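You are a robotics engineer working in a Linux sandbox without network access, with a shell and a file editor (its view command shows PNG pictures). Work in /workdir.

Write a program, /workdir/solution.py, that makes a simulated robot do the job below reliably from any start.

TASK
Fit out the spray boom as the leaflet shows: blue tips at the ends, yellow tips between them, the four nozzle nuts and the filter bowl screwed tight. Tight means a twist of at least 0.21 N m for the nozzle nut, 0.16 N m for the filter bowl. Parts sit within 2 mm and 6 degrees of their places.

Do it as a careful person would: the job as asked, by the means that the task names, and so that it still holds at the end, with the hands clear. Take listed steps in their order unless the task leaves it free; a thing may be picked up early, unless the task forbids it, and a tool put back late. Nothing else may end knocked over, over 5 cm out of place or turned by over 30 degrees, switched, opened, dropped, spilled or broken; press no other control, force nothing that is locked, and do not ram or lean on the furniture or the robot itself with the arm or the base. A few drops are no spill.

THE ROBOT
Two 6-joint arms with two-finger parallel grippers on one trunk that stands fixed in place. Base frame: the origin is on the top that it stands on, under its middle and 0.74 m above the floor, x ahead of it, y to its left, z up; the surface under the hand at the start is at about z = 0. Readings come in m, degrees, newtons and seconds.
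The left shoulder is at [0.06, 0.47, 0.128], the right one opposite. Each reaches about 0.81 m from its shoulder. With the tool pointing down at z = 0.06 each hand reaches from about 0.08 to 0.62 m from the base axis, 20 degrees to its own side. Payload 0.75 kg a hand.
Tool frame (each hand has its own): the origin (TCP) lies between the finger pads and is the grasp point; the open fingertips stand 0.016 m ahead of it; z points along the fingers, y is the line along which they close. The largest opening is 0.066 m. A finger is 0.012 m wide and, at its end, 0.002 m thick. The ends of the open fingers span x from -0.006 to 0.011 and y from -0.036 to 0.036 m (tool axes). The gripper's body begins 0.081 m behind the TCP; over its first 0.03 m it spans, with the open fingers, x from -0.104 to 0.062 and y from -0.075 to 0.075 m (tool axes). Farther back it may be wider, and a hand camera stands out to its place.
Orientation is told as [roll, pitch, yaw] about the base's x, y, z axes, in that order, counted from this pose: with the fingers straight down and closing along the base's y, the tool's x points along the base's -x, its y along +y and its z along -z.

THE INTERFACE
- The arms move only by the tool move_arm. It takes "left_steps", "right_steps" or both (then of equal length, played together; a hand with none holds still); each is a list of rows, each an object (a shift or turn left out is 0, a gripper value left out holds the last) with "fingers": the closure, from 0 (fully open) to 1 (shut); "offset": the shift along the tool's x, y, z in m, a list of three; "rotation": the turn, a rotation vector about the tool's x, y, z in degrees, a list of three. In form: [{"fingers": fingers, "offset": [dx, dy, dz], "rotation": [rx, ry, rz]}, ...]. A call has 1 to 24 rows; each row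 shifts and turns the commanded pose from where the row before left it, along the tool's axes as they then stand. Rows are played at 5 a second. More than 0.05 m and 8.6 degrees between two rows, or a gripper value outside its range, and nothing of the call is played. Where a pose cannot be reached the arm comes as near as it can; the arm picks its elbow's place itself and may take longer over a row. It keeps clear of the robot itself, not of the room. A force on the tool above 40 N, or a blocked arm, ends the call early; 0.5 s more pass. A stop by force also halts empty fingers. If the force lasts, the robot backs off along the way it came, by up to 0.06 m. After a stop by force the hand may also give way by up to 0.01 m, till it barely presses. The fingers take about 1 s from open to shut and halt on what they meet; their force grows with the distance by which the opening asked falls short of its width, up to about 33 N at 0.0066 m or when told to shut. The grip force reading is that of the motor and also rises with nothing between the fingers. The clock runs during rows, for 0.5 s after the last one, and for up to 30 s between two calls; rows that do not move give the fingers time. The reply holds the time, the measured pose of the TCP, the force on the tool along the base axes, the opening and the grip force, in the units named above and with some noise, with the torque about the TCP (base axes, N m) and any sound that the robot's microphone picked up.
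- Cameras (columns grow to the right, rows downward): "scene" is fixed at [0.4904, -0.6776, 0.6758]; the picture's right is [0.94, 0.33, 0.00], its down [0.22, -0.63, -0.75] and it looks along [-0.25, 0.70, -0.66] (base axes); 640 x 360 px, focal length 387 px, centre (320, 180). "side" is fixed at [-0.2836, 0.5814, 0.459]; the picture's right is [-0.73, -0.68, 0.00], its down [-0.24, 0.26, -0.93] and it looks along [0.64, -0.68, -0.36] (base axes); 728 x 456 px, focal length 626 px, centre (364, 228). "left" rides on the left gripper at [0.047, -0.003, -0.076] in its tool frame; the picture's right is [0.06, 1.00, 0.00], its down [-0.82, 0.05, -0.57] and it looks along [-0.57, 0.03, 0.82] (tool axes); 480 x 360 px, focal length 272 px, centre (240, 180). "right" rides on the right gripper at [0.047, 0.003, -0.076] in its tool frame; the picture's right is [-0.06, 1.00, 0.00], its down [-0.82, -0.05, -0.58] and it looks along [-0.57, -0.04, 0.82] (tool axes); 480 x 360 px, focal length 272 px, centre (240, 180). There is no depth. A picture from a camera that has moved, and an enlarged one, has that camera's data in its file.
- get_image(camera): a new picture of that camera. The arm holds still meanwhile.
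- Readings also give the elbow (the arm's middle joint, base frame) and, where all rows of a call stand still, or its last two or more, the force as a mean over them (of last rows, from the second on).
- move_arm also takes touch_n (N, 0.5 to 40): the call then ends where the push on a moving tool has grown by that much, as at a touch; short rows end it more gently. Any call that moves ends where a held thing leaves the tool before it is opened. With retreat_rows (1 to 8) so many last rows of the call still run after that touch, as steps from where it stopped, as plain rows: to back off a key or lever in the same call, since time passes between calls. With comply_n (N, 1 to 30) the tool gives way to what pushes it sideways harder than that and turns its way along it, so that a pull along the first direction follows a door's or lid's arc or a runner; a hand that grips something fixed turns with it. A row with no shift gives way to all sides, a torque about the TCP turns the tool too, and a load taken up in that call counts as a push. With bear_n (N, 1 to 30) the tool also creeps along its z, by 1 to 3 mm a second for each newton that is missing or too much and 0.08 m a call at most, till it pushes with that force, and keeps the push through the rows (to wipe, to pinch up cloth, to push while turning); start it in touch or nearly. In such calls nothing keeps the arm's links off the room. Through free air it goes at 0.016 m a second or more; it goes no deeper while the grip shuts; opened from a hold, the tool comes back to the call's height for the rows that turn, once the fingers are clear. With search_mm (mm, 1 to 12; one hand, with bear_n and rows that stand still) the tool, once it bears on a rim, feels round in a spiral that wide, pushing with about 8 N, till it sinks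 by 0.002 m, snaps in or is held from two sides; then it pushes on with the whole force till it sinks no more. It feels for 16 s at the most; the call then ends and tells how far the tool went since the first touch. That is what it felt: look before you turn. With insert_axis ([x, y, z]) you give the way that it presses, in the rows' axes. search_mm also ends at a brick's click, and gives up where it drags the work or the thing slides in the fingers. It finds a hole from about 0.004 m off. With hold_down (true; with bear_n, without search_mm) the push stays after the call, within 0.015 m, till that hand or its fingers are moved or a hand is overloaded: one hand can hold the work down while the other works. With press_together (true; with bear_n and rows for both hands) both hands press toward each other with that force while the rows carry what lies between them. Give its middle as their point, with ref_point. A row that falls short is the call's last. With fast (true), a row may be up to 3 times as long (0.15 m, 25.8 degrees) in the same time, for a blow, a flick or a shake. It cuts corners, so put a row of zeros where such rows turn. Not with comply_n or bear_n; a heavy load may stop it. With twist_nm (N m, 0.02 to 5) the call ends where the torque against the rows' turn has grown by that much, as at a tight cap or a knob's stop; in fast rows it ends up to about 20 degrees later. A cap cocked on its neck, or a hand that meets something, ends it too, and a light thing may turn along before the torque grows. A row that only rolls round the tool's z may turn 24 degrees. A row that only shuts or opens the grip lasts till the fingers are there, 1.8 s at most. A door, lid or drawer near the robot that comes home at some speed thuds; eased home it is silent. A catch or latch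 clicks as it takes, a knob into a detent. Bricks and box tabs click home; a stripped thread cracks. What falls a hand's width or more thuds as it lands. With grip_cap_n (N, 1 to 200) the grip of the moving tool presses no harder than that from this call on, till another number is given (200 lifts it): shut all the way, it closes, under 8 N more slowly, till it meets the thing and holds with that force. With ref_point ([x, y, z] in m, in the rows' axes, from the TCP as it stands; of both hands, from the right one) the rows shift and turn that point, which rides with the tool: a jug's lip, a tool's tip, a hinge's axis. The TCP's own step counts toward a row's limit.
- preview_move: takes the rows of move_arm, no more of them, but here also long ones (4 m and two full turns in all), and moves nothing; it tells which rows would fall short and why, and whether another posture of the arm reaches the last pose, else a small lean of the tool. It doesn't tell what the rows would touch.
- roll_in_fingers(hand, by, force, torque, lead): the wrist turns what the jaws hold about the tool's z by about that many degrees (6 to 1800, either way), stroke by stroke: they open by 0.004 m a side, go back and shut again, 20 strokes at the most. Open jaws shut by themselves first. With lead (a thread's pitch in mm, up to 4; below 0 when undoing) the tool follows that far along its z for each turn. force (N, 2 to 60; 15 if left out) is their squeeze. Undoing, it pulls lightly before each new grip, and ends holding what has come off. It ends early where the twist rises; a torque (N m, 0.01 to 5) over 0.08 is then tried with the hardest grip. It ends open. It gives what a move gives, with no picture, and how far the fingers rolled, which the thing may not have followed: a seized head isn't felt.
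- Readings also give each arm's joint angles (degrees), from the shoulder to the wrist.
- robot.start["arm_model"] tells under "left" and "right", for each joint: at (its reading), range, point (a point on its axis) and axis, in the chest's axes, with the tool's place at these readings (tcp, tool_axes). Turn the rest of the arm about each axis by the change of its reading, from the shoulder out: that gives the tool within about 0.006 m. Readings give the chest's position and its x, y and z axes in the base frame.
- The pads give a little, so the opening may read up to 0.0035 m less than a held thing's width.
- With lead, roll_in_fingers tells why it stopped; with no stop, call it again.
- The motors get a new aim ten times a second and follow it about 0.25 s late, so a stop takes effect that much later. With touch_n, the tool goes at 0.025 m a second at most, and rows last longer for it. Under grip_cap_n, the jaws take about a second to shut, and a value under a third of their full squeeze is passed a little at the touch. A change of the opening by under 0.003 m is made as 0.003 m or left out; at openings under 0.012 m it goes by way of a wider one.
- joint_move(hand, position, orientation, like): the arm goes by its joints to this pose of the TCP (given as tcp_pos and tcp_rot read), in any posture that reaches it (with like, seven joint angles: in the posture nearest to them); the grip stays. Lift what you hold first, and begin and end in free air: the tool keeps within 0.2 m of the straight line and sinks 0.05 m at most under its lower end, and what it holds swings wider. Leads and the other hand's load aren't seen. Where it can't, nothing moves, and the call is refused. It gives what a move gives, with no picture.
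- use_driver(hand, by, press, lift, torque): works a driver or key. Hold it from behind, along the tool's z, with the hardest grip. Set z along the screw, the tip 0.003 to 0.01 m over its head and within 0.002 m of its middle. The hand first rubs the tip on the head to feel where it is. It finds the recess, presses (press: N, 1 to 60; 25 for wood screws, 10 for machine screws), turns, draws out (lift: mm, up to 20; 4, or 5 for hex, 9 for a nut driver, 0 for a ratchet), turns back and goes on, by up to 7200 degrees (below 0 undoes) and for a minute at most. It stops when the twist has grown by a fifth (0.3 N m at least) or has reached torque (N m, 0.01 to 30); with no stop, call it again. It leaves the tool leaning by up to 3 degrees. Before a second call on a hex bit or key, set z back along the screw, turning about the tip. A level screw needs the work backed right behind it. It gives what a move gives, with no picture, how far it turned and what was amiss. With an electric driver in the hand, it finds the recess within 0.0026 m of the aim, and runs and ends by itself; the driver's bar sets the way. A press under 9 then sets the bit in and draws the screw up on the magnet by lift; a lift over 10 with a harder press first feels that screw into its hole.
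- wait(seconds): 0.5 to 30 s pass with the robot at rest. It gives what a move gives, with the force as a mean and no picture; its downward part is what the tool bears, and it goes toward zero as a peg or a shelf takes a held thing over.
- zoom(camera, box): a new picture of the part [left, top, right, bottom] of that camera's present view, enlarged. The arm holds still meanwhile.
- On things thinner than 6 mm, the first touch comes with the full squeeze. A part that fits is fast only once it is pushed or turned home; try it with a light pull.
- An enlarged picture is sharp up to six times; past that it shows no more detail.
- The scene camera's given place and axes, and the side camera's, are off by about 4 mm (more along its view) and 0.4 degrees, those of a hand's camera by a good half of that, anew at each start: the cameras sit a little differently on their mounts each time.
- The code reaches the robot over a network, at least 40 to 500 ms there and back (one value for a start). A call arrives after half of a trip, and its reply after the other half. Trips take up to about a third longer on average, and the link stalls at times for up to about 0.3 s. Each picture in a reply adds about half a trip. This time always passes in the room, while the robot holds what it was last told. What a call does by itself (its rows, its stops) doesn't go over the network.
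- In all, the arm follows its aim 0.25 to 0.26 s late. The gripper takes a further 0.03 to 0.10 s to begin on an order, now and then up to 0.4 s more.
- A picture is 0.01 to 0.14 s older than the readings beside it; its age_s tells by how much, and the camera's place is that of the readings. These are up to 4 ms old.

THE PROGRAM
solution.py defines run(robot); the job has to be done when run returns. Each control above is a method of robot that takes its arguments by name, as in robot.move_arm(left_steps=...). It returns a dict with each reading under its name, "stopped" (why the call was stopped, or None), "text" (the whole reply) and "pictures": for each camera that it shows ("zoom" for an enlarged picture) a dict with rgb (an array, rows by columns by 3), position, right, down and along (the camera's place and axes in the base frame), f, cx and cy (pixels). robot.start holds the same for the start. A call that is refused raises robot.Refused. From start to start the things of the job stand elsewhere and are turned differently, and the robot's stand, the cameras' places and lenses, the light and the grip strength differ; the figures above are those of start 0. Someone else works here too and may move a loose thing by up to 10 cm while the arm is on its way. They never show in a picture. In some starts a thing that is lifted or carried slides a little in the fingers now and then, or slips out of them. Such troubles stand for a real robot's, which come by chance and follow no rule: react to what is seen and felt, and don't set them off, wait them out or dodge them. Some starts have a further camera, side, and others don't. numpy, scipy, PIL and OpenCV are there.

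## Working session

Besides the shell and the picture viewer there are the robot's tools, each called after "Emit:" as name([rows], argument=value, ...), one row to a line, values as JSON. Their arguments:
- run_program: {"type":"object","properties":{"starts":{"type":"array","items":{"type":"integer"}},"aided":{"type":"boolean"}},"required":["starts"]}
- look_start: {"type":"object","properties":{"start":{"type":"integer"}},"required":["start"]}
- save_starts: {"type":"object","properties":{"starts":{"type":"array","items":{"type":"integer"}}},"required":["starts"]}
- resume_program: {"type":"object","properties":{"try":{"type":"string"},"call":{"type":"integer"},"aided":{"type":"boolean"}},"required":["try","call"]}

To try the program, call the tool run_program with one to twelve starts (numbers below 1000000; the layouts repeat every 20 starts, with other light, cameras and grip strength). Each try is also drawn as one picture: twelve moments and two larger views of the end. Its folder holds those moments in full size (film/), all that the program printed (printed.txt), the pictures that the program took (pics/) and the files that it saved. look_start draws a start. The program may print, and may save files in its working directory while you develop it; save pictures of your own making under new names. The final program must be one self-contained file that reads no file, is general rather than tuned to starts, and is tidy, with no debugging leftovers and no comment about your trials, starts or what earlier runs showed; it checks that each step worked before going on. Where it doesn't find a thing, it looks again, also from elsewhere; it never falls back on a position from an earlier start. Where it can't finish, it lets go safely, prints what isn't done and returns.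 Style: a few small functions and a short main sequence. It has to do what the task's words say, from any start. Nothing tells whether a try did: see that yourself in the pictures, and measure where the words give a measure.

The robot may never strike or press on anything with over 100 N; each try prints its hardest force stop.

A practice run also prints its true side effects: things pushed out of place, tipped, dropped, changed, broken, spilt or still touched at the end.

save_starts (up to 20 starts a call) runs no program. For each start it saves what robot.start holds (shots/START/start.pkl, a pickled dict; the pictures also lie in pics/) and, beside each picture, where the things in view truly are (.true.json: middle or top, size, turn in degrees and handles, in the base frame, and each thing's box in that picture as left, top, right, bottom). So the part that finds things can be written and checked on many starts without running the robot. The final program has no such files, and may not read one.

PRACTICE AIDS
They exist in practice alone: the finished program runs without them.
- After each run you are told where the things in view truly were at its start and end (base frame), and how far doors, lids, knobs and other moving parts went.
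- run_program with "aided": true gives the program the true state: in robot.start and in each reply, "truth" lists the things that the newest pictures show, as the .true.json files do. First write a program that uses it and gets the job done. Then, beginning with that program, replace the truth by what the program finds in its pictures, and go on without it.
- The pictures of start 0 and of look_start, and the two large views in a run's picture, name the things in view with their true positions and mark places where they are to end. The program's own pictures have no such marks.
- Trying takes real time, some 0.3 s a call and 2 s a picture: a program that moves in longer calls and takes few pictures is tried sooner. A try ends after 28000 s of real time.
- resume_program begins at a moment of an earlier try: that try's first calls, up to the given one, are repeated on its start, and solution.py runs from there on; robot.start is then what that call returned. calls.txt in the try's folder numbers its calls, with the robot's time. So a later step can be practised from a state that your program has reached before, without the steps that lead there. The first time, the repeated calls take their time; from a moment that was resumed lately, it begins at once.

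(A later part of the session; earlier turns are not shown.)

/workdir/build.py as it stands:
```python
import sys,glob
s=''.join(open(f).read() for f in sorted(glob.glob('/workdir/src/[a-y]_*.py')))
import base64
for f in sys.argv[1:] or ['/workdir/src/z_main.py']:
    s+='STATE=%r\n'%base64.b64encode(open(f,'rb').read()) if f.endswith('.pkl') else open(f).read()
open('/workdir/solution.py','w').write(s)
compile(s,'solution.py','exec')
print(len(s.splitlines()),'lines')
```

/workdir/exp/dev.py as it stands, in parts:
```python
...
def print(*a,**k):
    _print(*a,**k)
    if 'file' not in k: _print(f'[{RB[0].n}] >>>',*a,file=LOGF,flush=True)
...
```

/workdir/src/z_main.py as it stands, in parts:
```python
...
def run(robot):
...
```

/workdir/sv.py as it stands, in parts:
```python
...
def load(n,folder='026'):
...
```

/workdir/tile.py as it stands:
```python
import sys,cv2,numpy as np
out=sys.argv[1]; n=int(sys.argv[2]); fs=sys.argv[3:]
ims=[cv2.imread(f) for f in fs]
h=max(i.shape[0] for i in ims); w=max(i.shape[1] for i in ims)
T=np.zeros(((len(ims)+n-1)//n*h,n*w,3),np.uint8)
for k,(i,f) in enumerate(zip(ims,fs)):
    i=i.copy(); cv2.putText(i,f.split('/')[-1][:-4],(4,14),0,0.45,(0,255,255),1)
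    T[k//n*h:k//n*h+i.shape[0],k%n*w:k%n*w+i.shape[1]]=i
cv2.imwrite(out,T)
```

Emit:
run_program(starts=[308,309,310,311,312,313,314,315,316,317,318,319], aided=false)

```text
start 308: the program ran to its end; ended at 1994 s after 1674 calls; force stops 1, the hardest at 40 N; side effects: none; picture: runs/037_start308/film.png
truly, at the start (base frame, m): tip strainer middle [0.212, 0.297, 0.015], turned 116.0 degrees; blue spray tip middle [0.307, -0.352, 0.016], turned -68.0 degrees; tip strainer middle [0.394, 0.253, 0.015], turned 97.0 degrees; yellow spray tip middle [0.271, -0.263, 0.016], turned -68.0 degrees; tip strainer middle [0.334, -0.142, 0.015], turned -105.0 degrees; yellow spray tip middle [0.329, -0.291, 0.016], turned -66.0 degrees; tip strainer middle [0.39, -0.115, 0.015], turned 127.0 degrees; blue spray tip middle [0.311, -0.246, 0.016], turned -70.0 degrees; line filter middle [0.272, -0.001, 0.021], turned 119.0 degrees; nozzle nut middle [0.427, 0.175, 0.01], turned -95.0 degrees; nozzle nut middle [0.36, 0.151, 0.01], turned -105.0 degrees; nozzle nut middle [0.343, 0.085, 0.01], turned -105.0 degrees; nozzle nut middle [0.308, -0.072, 0.01], turned -108.0 degrees; filter bowl middle [0.247, -0.064, 0.025], turned -73.0 degrees; strainer board middle [0.26, 0.14, 0.007], turned -90.0 degrees; leaflet middle [0.525, -0.108, 0.133], turned -90.0 degrees
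truly, at the end (base frame, m): tip strainer middle [0.156, 0.13, 0.058], turned 111.0 degrees; blue spray tip middle [0.154, -0.23, 0.078], turned -72.0 degrees; tip strainer middle [0.155, 0.009, 0.058], turned 96.0 degrees; yellow spray tip middle [0.155, 0.01, 0.078], turned -71.0 degrees; tip strainer middle [0.154, -0.23, 0.058], turned -108.0 degrees; yellow spray tip middle [0.155, -0.11, 0.078], turned -60.0 degrees; tip strainer middle [0.155, -0.11, 0.058], turned 171.0 degrees; blue spray tip middle [0.156, 0.13, 0.078], turned -85.0 degrees; line filter middle [0.155, -0.05, 0.065], turned 121.0 degrees; nozzle nut middle [0.155, 0.01, 0.069], turned -146.0 degrees; nozzle nut middle [0.155, 0.13, 0.069], turned -128.0 degrees; nozzle nut middle [0.155, -0.11, 0.069], turned -137.0 degrees; nozzle nut middle [0.155, -0.23, 0.069], turned -133.0 degrees; filter bowl middle [0.155, -0.05, 0.065], turned -67.0 degrees; red spray tip middle [0.346, -0.336, 0.016], turned -68.0 degrees; red spray tip middle [0.287, -0.309, 0.016], turned -67.0 degrees
Setback: the right arm was stopped: stopped in row 3 (right hand): the force on the tool passed its limit at 40 N (the readings are from after the stop); the commanded pose is now the measured one
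The boom is fitted out.

start 309: the program ran to its end; ended at 2143 s after 1688 calls; force stops 0; side effects: none; picture: runs/037_start309/film.png
truly, at the start (base frame, m): tip strainer middle [0.097, 0.293, 0.015], turned 124.0 degrees; blue spray tip middle [0.326, -0.266, 0.016], turned -72.0 degrees; tip strainer middle [0.333, -0.001, 0.015], turned 116.0 degrees; yellow spray tip middle [0.295, -0.175, 0.016], turned -71.0 degrees; tip strainer middle [0.233, -0.148, 0.015], turned -173.0 degrees; yellow spray tip middle [0.352, -0.207, 0.016], turned -69.0 degrees; tip strainer middle [0.29, 0.362, 0.015], turned 40.0 degrees; blue spray tip middle [0.337, -0.161, 0.016], turned -74.0 degrees; line filter middle [0.228, 0.051, 0.021], turned -176.0 degrees; nozzle nut middle [0.398, 0.207, 0.01], turned -82.0 degrees; nozzle nut middle [0.338, 0.221, 0.01], turned -114.0 degrees; nozzle nut middle [0.379, 0.133, 0.01], turned -31.0 degrees; nozzle nut middle [0.367, 0.067, 0.01], turned 57.0 degrees; filter bowl middle [0.361, -0.052, 0.025], turned -105.0 degrees; red spray tip middle [0.367, -0.252, 0.016], turned -71.0 degrees; red spray tip middle [0.31, -0.221, 0.016], turned -71.0 degrees
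truly, at the end (base frame, m): tip strainer middle [0.155, 0.059, 0.058], turned -178.0 degrees; blue spray tip middle [0.155, -0.18, 0.078], turned -74.0 degrees; tip strainer middle [0.155, -0.06, 0.058], turned 147.0 degrees; yellow spray tip middle [0.155, 0.059, 0.078], turned -86.0 degrees; tip strainer middle [0.155, -0.18, 0.058], turned -173.0 degrees; yellow spray tip middle [0.155, -0.06, 0.078], turned -67.0 degrees; tip strainer middle [0.155, 0.179, 0.058], turned 38.0 degrees; blue spray tip middle [0.155, 0.18, 0.078], turned -68.0 degrees; line filter middle [0.155, -0.001, 0.065], turned -175.0 degrees; nozzle nut middle [0.155, 0.18, 0.069], turned -81.0 degrees; nozzle nut middle [0.155, -0.18, 0.069], turned -125.0 degrees; nozzle nut middle [0.155, -0.06, 0.069], turned -20.0 degrees; nozzle nut middle [0.155, 0.06, 0.069], turned 65.0 degrees; filter bowl middle [0.155, 0.0, 0.065], turned -93.0 degrees; screw tin middle [0.463, 0.514, 0.032], turned -87.0 degrees; red spray tip middle [0.367, -0.252, 0.016], turned -71.0 degrees
The boom is fitted out.

start 310: the program ran to its end; ended at 2155 s after 1755 calls; force stops 0; side effects: none; picture: runs/037_start310/film.png
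truly, at the start (base frame, m): tip strainer middle [0.282, -0.116, 0.015], turned -156.0 degrees; blue spray tip middle [0.295, -0.338, 0.016], turned -89.0 degrees; tip strainer middle [0.227, 0.303, 0.015], turned 163.0 degrees; yellow spray tip middle [0.293, -0.242, 0.016], turned -89.0 degrees; tip strainer middle [0.311, 0.064, 0.019], turned -10.0 degrees; yellow spray tip middle [0.338, -0.289, 0.016], turned -87.0 degrees; tip strainer middle [0.212, 0.182, 0.015], turned -5.0 degrees; blue spray tip middle [0.337, -0.241, 0.016], turned -91.0 degrees; line filter middle [0.344, -0.076, 0.021], turned 20.0 degrees; nozzle nut middle [0.5, 0.237, 0.01], turned -149.0 degrees; nozzle nut middle [0.433, 0.14, 0.01], turned -64.0 degrees; nozzle nut middle [0.392, 0.078, 0.01], turned -96.0 degrees; nozzle nut middle [0.418, 0.013, 0.01], turned -100.0 degrees; filter bowl middle [0.395, -0.121, 0.018], turned 92.0 degrees; strainer board middle [0.32, 0.135, 0.007], turned -97.0 degrees; spray boom middle [0.22, -0.05, 0.039], turned -90.0 degrees
truly, at the end (base frame, m): tip strainer middle [0.204, -0.23, 0.058], turned -156.0 degrees; blue spray tip middle [0.205, -0.231, 0.078], turned -91.0 degrees; tip strainer middle [0.205, 0.129, 0.058], turned 161.0 degrees; yellow spray tip middle [0.205, 0.01, 0.078], turned -88.0 degrees; tip strainer middle [0.205, -0.11, 0.058], turned -11.0 degrees; yellow spray tip middle [0.205, -0.11, 0.078], turned -88.0 degrees; tip strainer middle [0.205, 0.009, 0.058], turned -79.0 degrees; blue spray tip middle [0.205, 0.129, 0.078], turned -91.0 degrees; line filter middle [0.205, -0.05, 0.065], turned 19.0 degrees; nozzle nut middle [0.205, 0.13, 0.069], turned 175.0 degrees; nozzle nut middle [0.205, -0.11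, 0.069], turned -88.0 degrees; nozzle nut middle [0.205, -0.23, 0.069], turned -106.0 degrees; nozzle nut middle [0.205, 0.01, 0.069], turned -122.0 degrees; filter bowl middle [0.205, -0.05, 0.065], turned 100.0 degrees; red spray tip middle [0.339, -0.337, 0.016], turned -89.0 degrees; red spray tip middle [0.294, -0.29, 0.016], turned -88.0 degrees
The boom is fitted out.

start 311: the program ran to its end; ended at 2179 s after 1766 calls; force stops 0; side effects: none; picture: runs/037_start311/film.png
truly, at the start (base frame, m): tip strainer middle [0.505, 0.212, 0.015], turned 130.0 degrees; blue spray tip middle [0.354, -0.37, 0.016], turned -86.0 degrees; tip strainer middle [0.466, -0.134, 0.015], turned 170.0 degrees; yellow spray tip middle [0.347, -0.274, 0.016], turned -86.0 degrees; tip strainer middle [0.385, 0.266, 0.015], turned 17.0 degrees; yellow spray tip middle [0.395, -0.319, 0.016], turned -84.0 degrees; tip strainer middle [0.458, 0.236, 0.015], turned 9.0 degrees; blue spray tip middle [0.391, -0.271, 0.016], turned -88.0 degrees; line filter middle [0.38, -0.059, 0.021], turned -68.0 degrees; nozzle nut middle [0.295, 0.261, 0.01], turned 51.0 degrees; nozzle nut middle [0.453, 0.137, 0.01], turned -87.0 degrees; nozzle nut middle [0.459, 0.045, 0.01], turned -4.0 degrees; nozzle nut middle [0.465, -0.024, 0.01], turned -112.0 degrees; filter bowl middle [0.379, -0.14, 0.018], turned 78.0 degrees; spray boom middle [0.27, -0.1, 0.039], turned -90.0 degrees; strainer board middle [0.36, 0.09, 0.007], turned -90.0 degrees
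truly, at the end (base frame, m): tip strainer middle [0.255, -0.04, 0.058], turned 129.0 degrees; blue spray tip middle [0.255, 0.079, 0.078], turned -75.0 degrees; tip strainer middle [0.255, -0.28, 0.058], turned -145.0 degrees; yellow spray tip middle [0.255, -0.04, 0.078], turned -119.0 degrees; tip strainer middle [0.255, 0.079, 0.058], turned 17.0 degrees; yellow spray tip middle [0.255, -0.16, 0.078], turned -84.0 degrees; tip strainer middle [0.255, -0.16, 0.058], turned 9.0 degrees; blue spray tip middle [0.254, -0.28, 0.078], turned -86.0 degrees; line filter middle [0.255, -0.1, 0.065], turned -68.0 degrees; nozzle nut middle [0.255, -0.28, 0.069], turned 16.0 degrees; nozzle nut middle [0.255, 0.08, 0.069], turned -114.0 degrees; nozzle nut middle [0.255, -0.16, 0.069], turned -11.0 degrees; nozzle nut middle [0.255, -0.04, 0.069], turned -113.0 degrees; filter bowl middle [0.255, -0.1, 0.065], turned -170.0 degrees; red spray tip middle [0.351, -0.322, 0.016], turned -86.0 degrees; red spray tip middle [0.398, -0.367, 0.016], turned -86.0 degrees
The boom is fitted out.

start 312: the program ran to its end; ended at 2653 s after 2089 calls; force stops 0; side effects: none; picture: runs/037_start312/film.png
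truly, at the start (base frame, m): tip strainer middle [0.313, 0.118, 0.015], turned -74.0 degrees; blue spray tip middle [0.336, -0.325, 0.016], turned -85.0 degrees; tip strainer middle [0.271, -0.048, 0.015], turned 18.0 degrees; yellow spray tip middle [0.327, -0.23, 0.016], turned -84.0 degrees; tip strainer middle [0.289, 0.287, 0.015], turned -90.0 degrees; yellow spray tip middle [0.375, -0.273, 0.016], turned -82.0 degrees; tip strainer middle [0.25, 0.238, 0.015], turned 178.0 degrees; blue spray tip middle [0.371, -0.225, 0.016], turned -87.0 degrees; line filter middle [0.298, -0.161, 0.021], turned -84.0 degrees; nozzle nut middle [0.345, 0.21, 0.01], turned -69.0 degrees; nozzle nut middle [0.398, 0.105, 0.01], turned -115.0 degrees; nozzle nut middle [0.346, 0.041, 0.01], turned -106.0 degrees; nozzle nut middle [0.35, -0.128, 0.01], turned -10.0 degrees; filter bowl middle [0.24, -0.175, 0.025], turned -101.0 degrees; strainer board middle [0.26, 0.09, 0.007], turned -90.0 degrees; leaflet middle [0.548, -0.111, 0.133], turned -91.0 degrees
truly, at the end (base frame, m): tip strainer middle [0.155, -0.16, 0.058], turned -22.0 degrees; blue spray tip middle [0.154, 0.079, 0.078], turned -82.0 degrees; tip strainer middle [0.155, -0.04, 0.058], turned 114.0 degrees; yellow spray tip middle [0.154, -0.16, 0.078], turned -78.0 degrees; tip strainer middle [0.155, -0.28, 0.058], turned -90.0 degrees; yellow spray tip middle [0.154, -0.041, 0.078], turned -34.0 degrees; tip strainer middle [0.155, 0.079, 0.058], turned 177.0 degrees; blue spray tip middle [0.154, -0.28, 0.078], turned -88.0 degrees; line filter middle [0.155, -0.1, 0.065], turned -83.0 degrees; nozzle nut middle [0.155, 0.08, 0.069], turned -78.0 degrees; nozzle nut middle [0.155, -0.04,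 0.069], turned -149.0 degrees; nozzle nut middle [0.155, -0.16, 0.069], turned -107.0 degrees; nozzle nut middle [0.155, -0.28, 0.069], turned -42.0 degrees; filter bowl middle [0.155, -0.1, 0.065], turned -90.0 degrees; red spray tip middle [0.38, -0.321, 0.016], turned -84.0 degrees; red spray tip middle [0.331, -0.277, 0.016], turned -84.0 degrees
Setback: the boom is not in sight
Setback: the boom is not in sight
Setback: the boom is not in sight
Setback: the boom is not in sight
Setback: the boom is not in sight
Setback: the boom is not in sight
Setback: the boom is not in sight
Setback: the boom is not in sight
Setback: the boom is not in sight
Setback: the boom is not in sight
The boom is fitted out.

start 313: the program ran to its end; ended at 2217 s after 1678 calls; force stops 0; side effects: none; picture: runs/037_start313/film.png
truly, at the start (base frame, m): tip strainer middle [0.292, 0.173, 0.015], turned 23.0 degrees; blue spray tip middle [0.215, -0.29, 0.016], turned -117.0 degrees; tip strainer middle [0.244, -0.047, 0.015], turned 138.0 degrees; yellow spray tip middle [0.259, -0.204, 0.016], turned -117.0 degrees; tip strainer middle [0.383, 0.236, 0.015], turned 23.0 degrees; yellow spray tip middle [0.276, -0.267, 0.016], turned -115.0 degrees; tip strainer middle [0.082, 0.22, 0.015], turned -100.0 degrees; blue spray tip middle [0.298, -0.224, 0.016], turned -119.0 degrees; line filter middle [0.226, -0.118, 0.021], turned -74.0 degrees; nozzle nut middle [0.253, 0.291, 0.01], turned -141.0 degrees; nozzle nut middle [0.35, 0.148, 0.01], turned -107.0 degrees; nozzle nut middle [0.354, 0.038, 0.01], turned -76.0 degrees; nozzle nut middle [0.284, 0.094, 0.01], turned -107.0 degrees; filter bowl middle [0.189, -0.065, 0.025], turned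 -108.0 degrees; leaflet middle [0.498, -0.048, 0.133], turned -89.0 degrees; spray boom middle [0.12, -0.05, 0.039], turned -90.0 degrees
truly, at the end (base frame, m): tip strainer middle [0.105, 0.01, 0.058], turned 23.0 degrees; blue spray tip middle [0.104, -0.23, 0.078], turned -110.0 degrees; tip strainer middle [0.105, -0.23, 0.058], turned 122.0 degrees; yellow spray tip middle [0.105, -0.11, 0.078], turned -50.0 degrees; tip strainer middle [0.105, 0.13, 0.058], turned 8.0 degrees; yellow spray tip middle [0.105, 0.01, 0.078], turned -119.0 degrees; tip strainer middle [0.105, -0.109, 0.058], turned -109.0 degrees; blue spray tip middle [0.105, 0.13, 0.078], turned -119.0 degrees; line filter middle [0.105, -0.05, 0.065], turned -58.0 degrees; nozzle nut middle [0.105, 0.13, 0.069], turned 166.0 degrees; nozzle nut middle [0.105, -0.11, 0.069], turned -42.0 degrees; nozzle nut middle [0.105, 0.01, 0.069], turned -48.0 degrees; nozzle nut middle [0.105, -0.23, 0.069], turned -97.0 degrees; filter bowl middle [0.105, -0.05, 0.065], turned -98.0 degrees; red spray tip middle [0.255, -0.309, 0.016], turned -117.0 degrees; screw tin middle [0.413, 0.464, 0.032], turned -87.0 degrees
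The boom is fitted out.

start 314: the program ran to its end; ended at 2263 s after 1751 calls; force stops 0; side effects: none; picture: runs/037_start314/film.png
truly, at the start (base frame, m): tip strainer middle [0.232, 0.131, 0.015], turned -142.0 degrees; blue spray tip middle [0.256, -0.198, 0.016], turned -90.0 degrees; tip strainer middle [0.282, 0.35, 0.015], turned 133.0 degrees; yellow spray tip middle [0.255, -0.102, 0.016], turned -89.0 degrees; tip strainer middle [0.322, 0.253, 0.015], turned 23.0 degrees; yellow spray tip middle [0.299, -0.15, 0.016], turned -88.0 degrees; tip strainer middle [0.329, 0.293, 0.015], turned -105.0 degrees; blue spray tip middle [0.299, -0.102, 0.016], turned -92.0 degrees; line filter middle [0.212, -0.023, 0.021], turned -84.0 degrees; nozzle nut middle [0.335, 0.435, 0.01], turned 175.0 degrees; nozzle nut middle [0.274, 0.272, 0.01], turned -97.0 degrees; nozzle nut middle [0.29, 0.206, 0.01], turned -179.0 degrees; nozzle nut middle [0.299, 0.12, 0.01], turned -110.0 degrees; filter bowl middle [0.288, 0.054, 0.018], turned 35.0 degrees; red spray tip middle [0.3, -0.198, 0.016], turned -90.0 degrees; screw tin middle [0.413, 0.564, 0.032], turned -87.0 degrees
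truly, at the end (base frame, m): tip strainer middle [0.105, 0.23, 0.058], turned -155.0 degrees; blue spray tip middle [0.104, -0.129, 0.078], turned -89.0 degrees; tip strainer middle [0.105, -0.129, 0.058], turned 132.0 degrees; yellow spray tip middle [0.105, 0.11, 0.078], turned -80.0 degrees; tip strainer middle [0.105, 0.11, 0.058], turned 6.0 degrees; yellow spray tip middle [0.104, -0.009, 0.078], turned -34.0 degrees; tip strainer middle [0.105, -0.009, 0.058], turned -154.0 degrees; blue spray tip middle [0.105, 0.231, 0.078], turned -59.0 degrees; line filter middle [0.105, 0.05, 0.065], turned -83.0 degrees; nozzle nut middle [0.105, 0.11, 0.069], turned -56.0 degrees; nozzle nut middle [0.105, -0.13, 0.069], turned -126.0 degrees; nozzle nut middle [0.105, 0.23, 0.069], turned -165.0 degrees; nozzle nut middle [0.105, -0.01, 0.069], turned -74.0 degrees; filter bowl middle [0.105, 0.05, 0.065], turned 68.0 degrees; screw tin middle [0.413, 0.564, 0.032], turned -87.0 degrees; strainer board middle [0.21, 0.24, 0.007], turned -90.0 degrees
The boom is fitted out.

start 315: the program ran to its end; ended at 2020 s after 1668 calls; force stops 0; side effects: none; picture: runs/037_start315/film.png
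truly, at the start (base frame, m): tip strainer middle [0.41, -0.062, 0.015], turned 149.0 degrees; blue spray tip middle [0.371, -0.392, 0.016], turned -90.0 degrees; tip strainer middle [0.473, -0.17, 0.015], turned 22.0 degrees; yellow spray tip middle [0.37, -0.296, 0.016], turned -89.0 degrees; tip strainer middle [0.572, 0.134, 0.015], turned 81.0 degrees; yellow spray tip middle [0.415, -0.344, 0.016], turned -87.0 degrees; tip strainer middle [0.206, 0.149, 0.015], turned 51.0 degrees; blue spray tip middle [0.414, -0.296, 0.016], turned -92.0 degrees; line filter middle [0.337, -0.091, 0.021], turned -56.0 degrees; nozzle nut middle [0.336, 0.326, 0.01], turned 167.0 degrees; nozzle nut middle [0.492, 0.125, 0.01], turned 51.0 degrees; nozzle nut middle [0.437, 0.069, 0.01], turned -91.0 degrees; nozzle nut middle [0.461, -0.065, 0.01], turned -63.0 degrees; filter bowl middle [0.379, -0.181, 0.018], turned 19.0 degrees; spray boom middle [0.27, -0.1, 0.039], turned -90.0 degrees; strainer board middle [0.36, 0.09, 0.007], turned -90.0 degrees
truly, at the end (base frame, m): tip strainer middle [0.255, -0.28, 0.058], turned 149.0 degrees; blue spray tip middle [0.254, -0.28, 0.078], turned -90.0 degrees; tip strainer middle [0.255, -0.16, 0.058], turned 22.0 degrees; yellow spray tip middle [0.254, -0.16, 0.078], turned -90.0 degrees; tip strainer middle [0.255, -0.04, 0.058], turned 97.0 degrees; yellow spray tip middle [0.254, -0.04, 0.078], turned -66.0 degrees; tip strainer middle [0.254, 0.079, 0.058], turned 65.0 degrees; blue spray tip middle [0.254, 0.079, 0.078], turned -93.0 degrees; line filter middle [0.255, -0.1, 0.065], turned -56.0 degrees; nozzle nut middle [0.255, 0.08, 0.069], turned 99.0 degrees; nozzle nut middle [0.255, -0.04, 0.069], turned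 10.0 degrees; nozzle nut middle [0.255, -0.16, 0.069], turned -135.0 degrees; nozzle nut middle [0.255, -0.28, 0.069], turned -53.0 degrees; filter bowl middle [0.255, -0.1, 0.065], turned -145.0 degrees; red spray tip middle [0.371, -0.345, 0.016], turned -88.0 degrees; red spray tip middle [0.415, -0.392, 0.016], turned -89.0 degrees
The boom is fitted out.

start 316: the program ran to its end; ended at 2495 s after 1660 calls; force stops 0; side effects: none; picture: runs/037_start316/film.png
truly, at the start (base frame, m): tip strainer middle [0.434, 0.377, 0.015], turned 85.0 degrees; blue spray tip middle [0.25, -0.19, 0.016], turned -112.0 degrees; tip strainer middle [0.064, 0.211, 0.015], turned 139.0 degrees; yellow spray tip middle [0.285, -0.1, 0.016], turned -111.0 degrees; tip strainer middle [0.333, 0.136, 0.015], turned -153.0 degrees; yellow spray tip middle [0.309, -0.161, 0.016], turned -110.0 degrees; tip strainer middle [0.332, 0.274, 0.015], turned -129.0 degrees; blue spray tip middle [0.326, -0.116, 0.016], turned -114.0 degrees; line filter middle [0.236, 0.048, 0.021], turned -120.0 degrees; nozzle nut middle [0.472, 0.248, 0.01], turned -132.0 degrees; nozzle nut middle [0.385, 0.306, 0.01], turned 56.0 degrees; nozzle nut middle [0.339, 0.198, 0.01], turned 127.0 degrees; nozzle nut middle [0.256, -0.029, 0.01], turned -171.0 degrees; filter bowl middle [0.356, 0.037, 0.025], turned -76.0 degrees; strainer board middle [0.26, 0.24, 0.007], turned -90.0 degrees; red spray tip middle [0.291, -0.206, 0.016], turned -112.0 degrees
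truly, at the end (base frame, m): tip strainer middle [0.154, 0.23, 0.058], turned 106.0 degrees; blue spray tip middle [0.155, -0.129, 0.078], turned -135.0 degrees; yellow spray tip middle [0.154, -0.01, 0.078], turned -113.0 degrees; tip strainer middle [0.155, 0.11, 0.058], turned -155.0 degrees; yellow spray tip middle [0.154, 0.11, 0.078], turned -140.0 degrees; tip strainer middle [0.155, -0.129, 0.058], turned -120.0 degrees; blue spray tip middle [0.154, 0.23, 0.078], turned -115.0 degrees; line filter middle [0.155, 0.05, 0.065], turned -120.0 degrees; nozzle nut middle [0.155, 0.23, 0.069], turned -138.0 degrees; nozzle nut middle [0.155, -0.01, 0.069], turned 20.0 degrees; nozzle nut middle [0.155, 0.11, 0.069], turned 86.0 degrees; nozzle nut middle [0.155, -0.13, 0.069], turned -143.0 degrees; filter bowl middle [0.155, 0.05, 0.065], turned -85.0 degrees; strainer board middle [0.26, 0.24, 0.007], turned -90.0 degrees; red spray tip middle [0.29, -0.207, 0.016], turned -112.0 degrees; screw tin middle [0.463, 0.564, 0.032], turned -87.0 degrees
The boom is fitted out.

start 317: the program ran to its end; ended at 1905 s after 1614 calls; force stops 0; side effects: none; picture: runs/037_start317/film.png
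truly, at the start (base frame, m): tip strainer middle [0.345, 0.276, 0.015], turned 68.0 degrees; blue spray tip middle [0.339, -0.353, 0.016], turned -68.0 degrees; tip strainer middle [0.081, 0.097, 0.015], turned 130.0 degrees; yellow spray tip middle [0.303, -0.264, 0.016], turned -67.0 degrees; tip strainer middle [0.396, -0.181, 0.015], turned 29.0 degrees; yellow spray tip middle [0.362, -0.292, 0.016], turned -66.0 degrees; tip strainer middle [0.228, 0.015, 0.015], turned 26.0 degrees; blue spray tip middle [0.343, -0.248, 0.016], turned -70.0 degrees; line filter middle [0.315, -0.04, 0.021], turned 172.0 degrees; nozzle nut middle [0.345, 0.183, 0.01], turned 115.0 degrees; nozzle nut middle [0.396, 0.098, 0.01], turned -50.0 degrees; nozzle nut middle [0.401, -0.015, 0.01], turned -89.0 degrees; nozzle nut middle [0.251, -0.106, 0.01], turned -69.0 degrees; filter bowl middle [0.36, -0.121, 0.018], turned 131.0 degrees; strainer board middle [0.261, 0.106, 0.007], turned -89.0 degrees; leaflet middle [0.539, 0.009, 0.133], turned -91.0 degrees
truly, at the end (base frame, m): tip strainer middle [0.155, 0.079, 0.058], turned 73.0 degrees; blue spray tip middle [0.155, 0.079, 0.078], turned -105.0 degrees; tip strainer middle [0.155, -0.04, 0.058], turned -120.0 degrees; yellow spray tip middle [0.155, -0.16, 0.078], turned -70.0 degrees; tip strainer middle [0.155, -0.16, 0.058], turned 69.0 degrees; yellow spray tip middle [0.155, -0.04, 0.078], turned -64.0 degrees; tip strainer middle [0.155, -0.28, 0.058], turned 23.0 degrees; blue spray tip middle [0.155, -0.281, 0.078], turned -86.0 degrees; line filter middle [0.155, -0.1, 0.065], turned 171.0 degrees; nozzle nut middle [0.155, 0.08, 0.069], turned 74.0 degrees; nozzle nut middle [0.155, -0.04, 0.069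], turned -82.0 degrees; nozzle nut middle [0.155, -0.16, 0.069], turned 75.0 degrees; nozzle nut middle [0.155, -0.28, 0.069], turned -61.0 degrees; filter bowl middle [0.155, -0.1, 0.065], turned -16.0 degrees; red spray tip middle [0.32, -0.31, 0.016], turned -67.0 degrees; red spray tip middle [0.38, -0.337, 0.016], turned -67.0 degrees
The boom is fitted out.

start 318: the program ran to its end; ended at 2407 s after 1723 calls; force stops 0; side effects: none; picture: runs/037_start318/film.png
truly, at the start (base frame, m): tip strainer middle [0.353, 0.072, 0.015], turned -15.0 degrees; blue spray tip middle [0.208, -0.314, 0.016], turned -85.0 degrees; tip strainer middle [0.054, 0.194, 0.015], turned -134.0 degrees; yellow spray tip middle [0.198, -0.218, 0.016], turned -84.0 degrees; tip strainer middle [0.302, 0.347, 0.015], turned 91.0 degrees; yellow spray tip middle [0.247, -0.262, 0.016], turned -82.0 degrees; tip strainer middle [0.345, -0.067, 0.015], turned -156.0 degrees; blue spray tip middle [0.242, -0.214, 0.016], turned -87.0 degrees; line filter middle [0.214, -0.014, 0.021], turned -106.0 degrees; nozzle nut middle [0.329, 0.229, 0.01], turned -18.0 degrees; nozzle nut middle [0.299, 0.178, 0.01], turned -80.0 degrees; nozzle nut middle [0.29, 0.108, 0.01], turned -95.0 degrees; nozzle nut middle [0.304, 0.018, 0.01], turned -108.0 degrees; filter bowl middle [0.248, -0.13, 0.018], turned -60.0 degrees; leaflet middle [0.493, -0.043, 0.133], turned -86.0 degrees; strainer board middle [0.21, 0.14, 0.007], turned -90.0 degrees
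truly, at the end (base frame, m): tip strainer middle [0.105, 0.009, 0.058], turned -64.0 degrees; blue spray tip middle [0.104, -0.23, 0.078], turned -85.0 degrees; tip strainer middle [0.105, -0.11, 0.058], turned -99.0 degrees; yellow spray tip middle [0.104, 0.009, 0.078], turned -82.0 degrees; tip strainer middle [0.105, 0.129, 0.058], turned 111.0 degrees; yellow spray tip middle [0.104, -0.11, 0.078], turned -86.0 degrees; tip strainer middle [0.104, -0.23, 0.058], turned -127.0 degrees; blue spray tip middle [0.105, 0.13, 0.078], turned -86.0 degrees; line filter middle [0.105, -0.05, 0.065], turned -103.0 degrees; nozzle nut middle [0.105, 0.13, 0.069], turned -31.0 degrees; nozzle nut middle [0.105, 0.01, 0.069], turned -84.0 degrees; nozzle nut middle [0.105, -0.11, 0.069], turned -100.0 degrees; nozzle nut middle [0.105, -0.23, 0.069], turned -143.0 degrees; filter bowl middle [0.105, -0.05, 0.065], turned -167.0 degrees; red spray tip middle [0.251, -0.31, 0.016], turned -84.0 degrees; screw tin middle [0.413, 0.464, 0.032], turned -87.0 degrees
The boom is fitted out.

start 319: the program ran to its end; ended at 2008 s after 1692 calls; force stops 0; side effects: none; picture: runs/037_start319/film.png
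truly, at the start (base frame, m): tip strainer middle [0.366, 0.334, 0.015], turned 10.0 degrees; blue spray tip middle [0.307, -0.281, 0.016], turned -65.0 degrees; tip strainer middle [0.245, 0.015, 0.015], turned 116.0 degrees; yellow spray tip middle [0.267, -0.194, 0.016], turned -65.0 degrees; tip strainer middle [0.251, -0.105, 0.015], turned -47.0 degrees; yellow spray tip middle [0.327, -0.219, 0.016], turned -63.0 degrees; tip strainer middle [0.067, 0.243, 0.015], turned -121.0 degrees; blue spray tip middle [0.307, -0.176, 0.016], turned -68.0 degrees; line filter middle [0.297, 0.042, 0.021], turned -89.0 degrees; nozzle nut middle [0.443, 0.237, 0.01], turned -27.0 degrees; nozzle nut middle [0.348, 0.235, 0.01], turned -136.0 degrees; nozzle nut middle [0.329, 0.148, 0.01], turned -94.0 degrees; nozzle nut middle [0.338, 0.092, 0.01], turned -87.0 degrees; filter bowl middle [0.304, -0.06, 0.018], turned -179.0 degrees; red spray tip middle [0.347, -0.263, 0.016], turned -65.0 degrees; red spray tip middle [0.287, -0.238, 0.016], turned -64.0 degrees
truly, at the end (base frame, m): tip strainer middle [0.156, 0.18, 0.058], turned 13.0 degrees; tip strainer middle [0.155, -0.059, 0.058], turned 115.0 degrees; yellow spray tip middle [0.155, 0.06, 0.078], turned -78.0 degrees; tip strainer middle [0.155, -0.179, 0.058], turned -48.0 degrees; yellow spray tip middle [0.155, -0.059, 0.078], turned -66.0 degrees; tip strainer middle [0.155, 0.06, 0.058], turned -119.0 degrees; blue spray tip middle [0.155, 0.18, 0.078], turned -71.0 degrees; line filter middle [0.155, 0.0, 0.065], turned -89.0 degrees; nozzle nut middle [0.155, 0.06, 0.069], turned -15.0 degrees; nozzle nut middle [0.155, -0.18, 0.069], turned -139.0 degrees; nozzle nut middle [0.155, 0.18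, 0.069], turned -67.0 degrees; nozzle nut middle [0.155, -0.06, 0.069], turned -135.0 degrees; filter bowl middle [0.155, 0.0, 0.065], turned 47.0 degrees; red spray tip middle [0.347, -0.262, 0.016], turned -65.0 degrees; screw tin middle [0.463, 0.514, 0.032], turned -87.0 degrees; red spray tip middle [0.287, -0.237, 0.016], turned -64.0 degrees
The boom is fitted out.
```

```bash
cd /workdir; python3 build.py > /dev/null; md5sum solution.py runs/037_start312/solution.py 2>/dev/null; ls runs/037_start312 | head; cat > tr.py <<'E'
import sys,glob,os,subprocess
def pics(d):
    calls=[l.split() for l in open(d+'/calls.txt') if l[0].isdigit()]
    pc=[int(c[0]) for c in calls if c[3] in('zoom','get_image')]
    fs=sorted([f for f in glob.glob(d+'/pics/*.png') if not os.path.basename(f).startswith('000')],key=lambda f:int(os.path.basename(f).split('_')[0]))
    return dict(zip(pc,fs))
if __name__=='__main__':
    p=pics('runs/'+sys.argv[1]); lo,hi=map(int,sys.argv[2:4])
    print(' '.join(f"{c}:{os.path.basename(f).split('_')[1][0]}" for c,f in p.items() if lo<=c<=hi))
E
python3 tr.py 037_start312 0 420; grep -v "move_arm$\|get_image$\|zoom$" runs/037_start308/calls.txt | head
```

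```text
a7c9ae82bf484a2b086b051c36036471  solution.py
a7c9ae82bf484a2b086b051c36036471  runs/037_start312/solution.py
calls.txt
film
film.png
pics
printed.txt
solution.py
3:l 5:l 7:l 9:l 11:l 13:l 15:l 17:l 19:l 21:l 23:l 25:l 27:l 29:l 31:l 33:l 35:l 37:l 39:l 41:l 43:l 45:l 47:l 49:l 51:l 53:l 55:l 57:l 59:l 61:l 63:l 65:l 67:l 69:l 71:l 73:l 75:l 77:l 79:l 81:l 83:l 85:l 87:l 89:l 91:l 93:l 95:l 97:l 99:l 101:l 103:l 105:l 107:l 109:l 111:l 113:l 115:l 117:l 119:l 121:l 123:l 125:l 127:l 129:l 131:l 133:l 135:l 137:l 139:l 141:l 143:l 145:l 147:l 149:l 151:l 153:l 155:l 157:l 159:l 161:l 163:l 165:l 167:l 169:l 171:l 173:l 175:l 177:l 179:l 181:l 183:l 185:l 187:l 189:l 191:l 193:l 195:l 197:l 199:l 201:l 203:l 205:l 207:l 209:l 211:l 213:l 215:l 217:l 219:l 221:l 223:l 225:l 227:l 229:l 231:l 233:l 235:l 237:l 239:l 241:l 243:l 245:l 247:l 249:l 251:l 253:l 255:l 257:l 259:l 262:z 265:l 271:z 274:r 279:l 281:l 283:l 285:l 287:l 292:r 294:r 296:r 298:r 300:r 302:r 306:z 308:z 312:r 315:l 319:z 321:z 330:z 351:r 355:z 357:z 365:z 369:r 377:r 378:z 396:r 397:z
```

View /workdir/runs/037_start319/film.png

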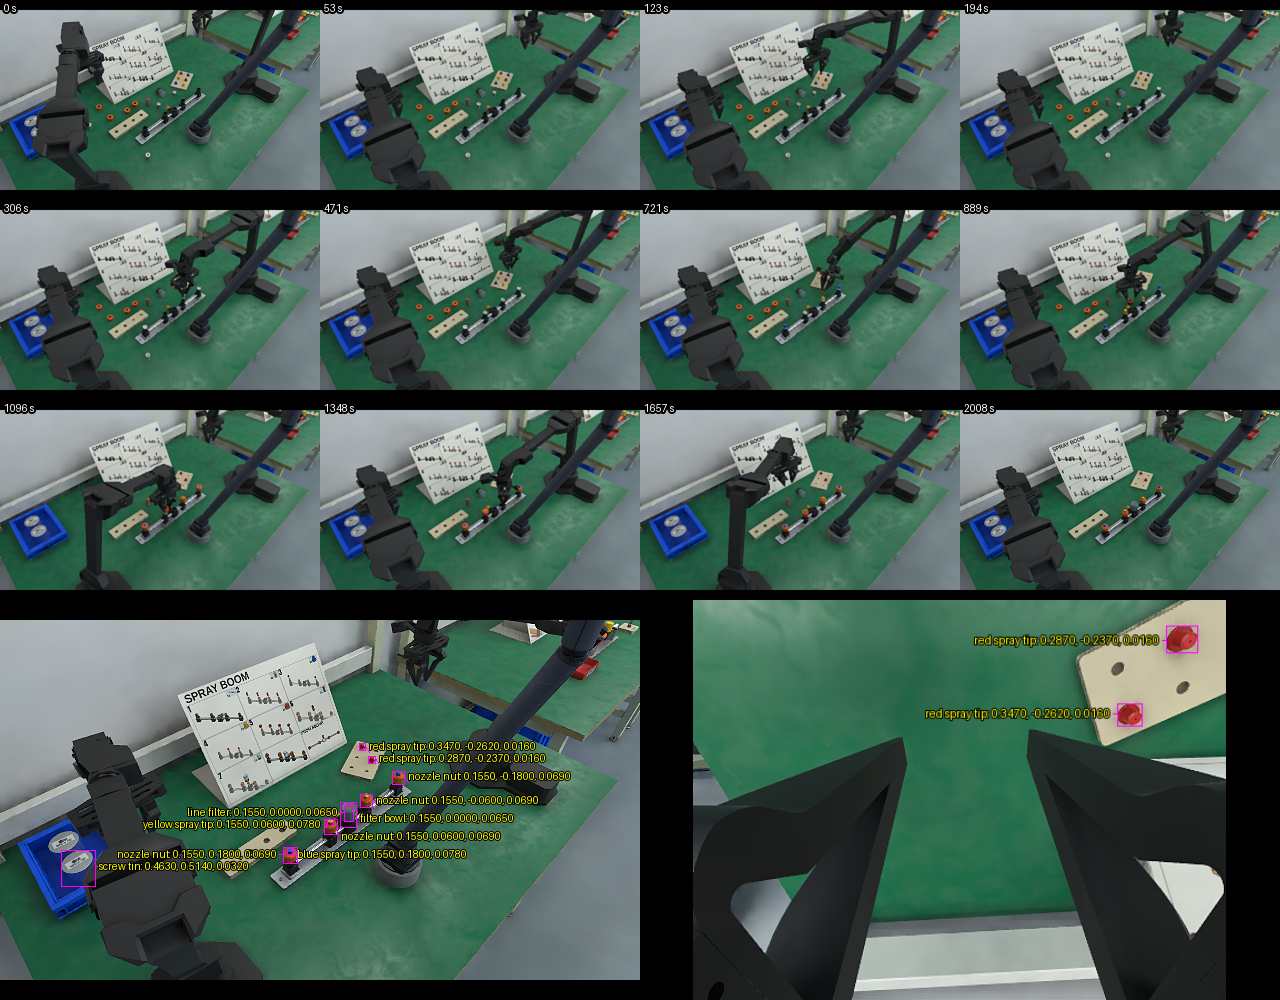

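```bash
cd /workdir; python3 - <<'E'
from tr import *
import json,numpy as np
def near(d,xy,kind='zoom',tol=.012):
    out=[]
    for c,f in pics(d).items():
        j=json.load(open(f[:-4]+'.json')); p=np.array(j['position'])
        if kind in f and abs(p[0]+.047-xy[0])<.03 and abs(p[1]-xy[1])<.03: out.append((c,f))
    return out
a=near('runs/037_start319',(.155,-.18)); b=near('runs/037_start316',(.155,-.01))
print([c for c,f in a]); print([c for c,f in b])
subprocess.run(['python3','tile.py','v/a.png','3',a[-2][1],a[-1][1]]+[f for c,f in b[:4]])
p=pics('runs/037_start312')
subprocess.run(['python3','tile.py','v/b.png','4']+[p[c] for c in (3,5,7,9,11,13,15,17,19,21,23,25)])
E
```

```text
[15, 75, 90, 119, 386, 401, 692, 861, 988]
[264, 284, 326, 565, 584, 793, 803, 812, 1010, 1136]
```

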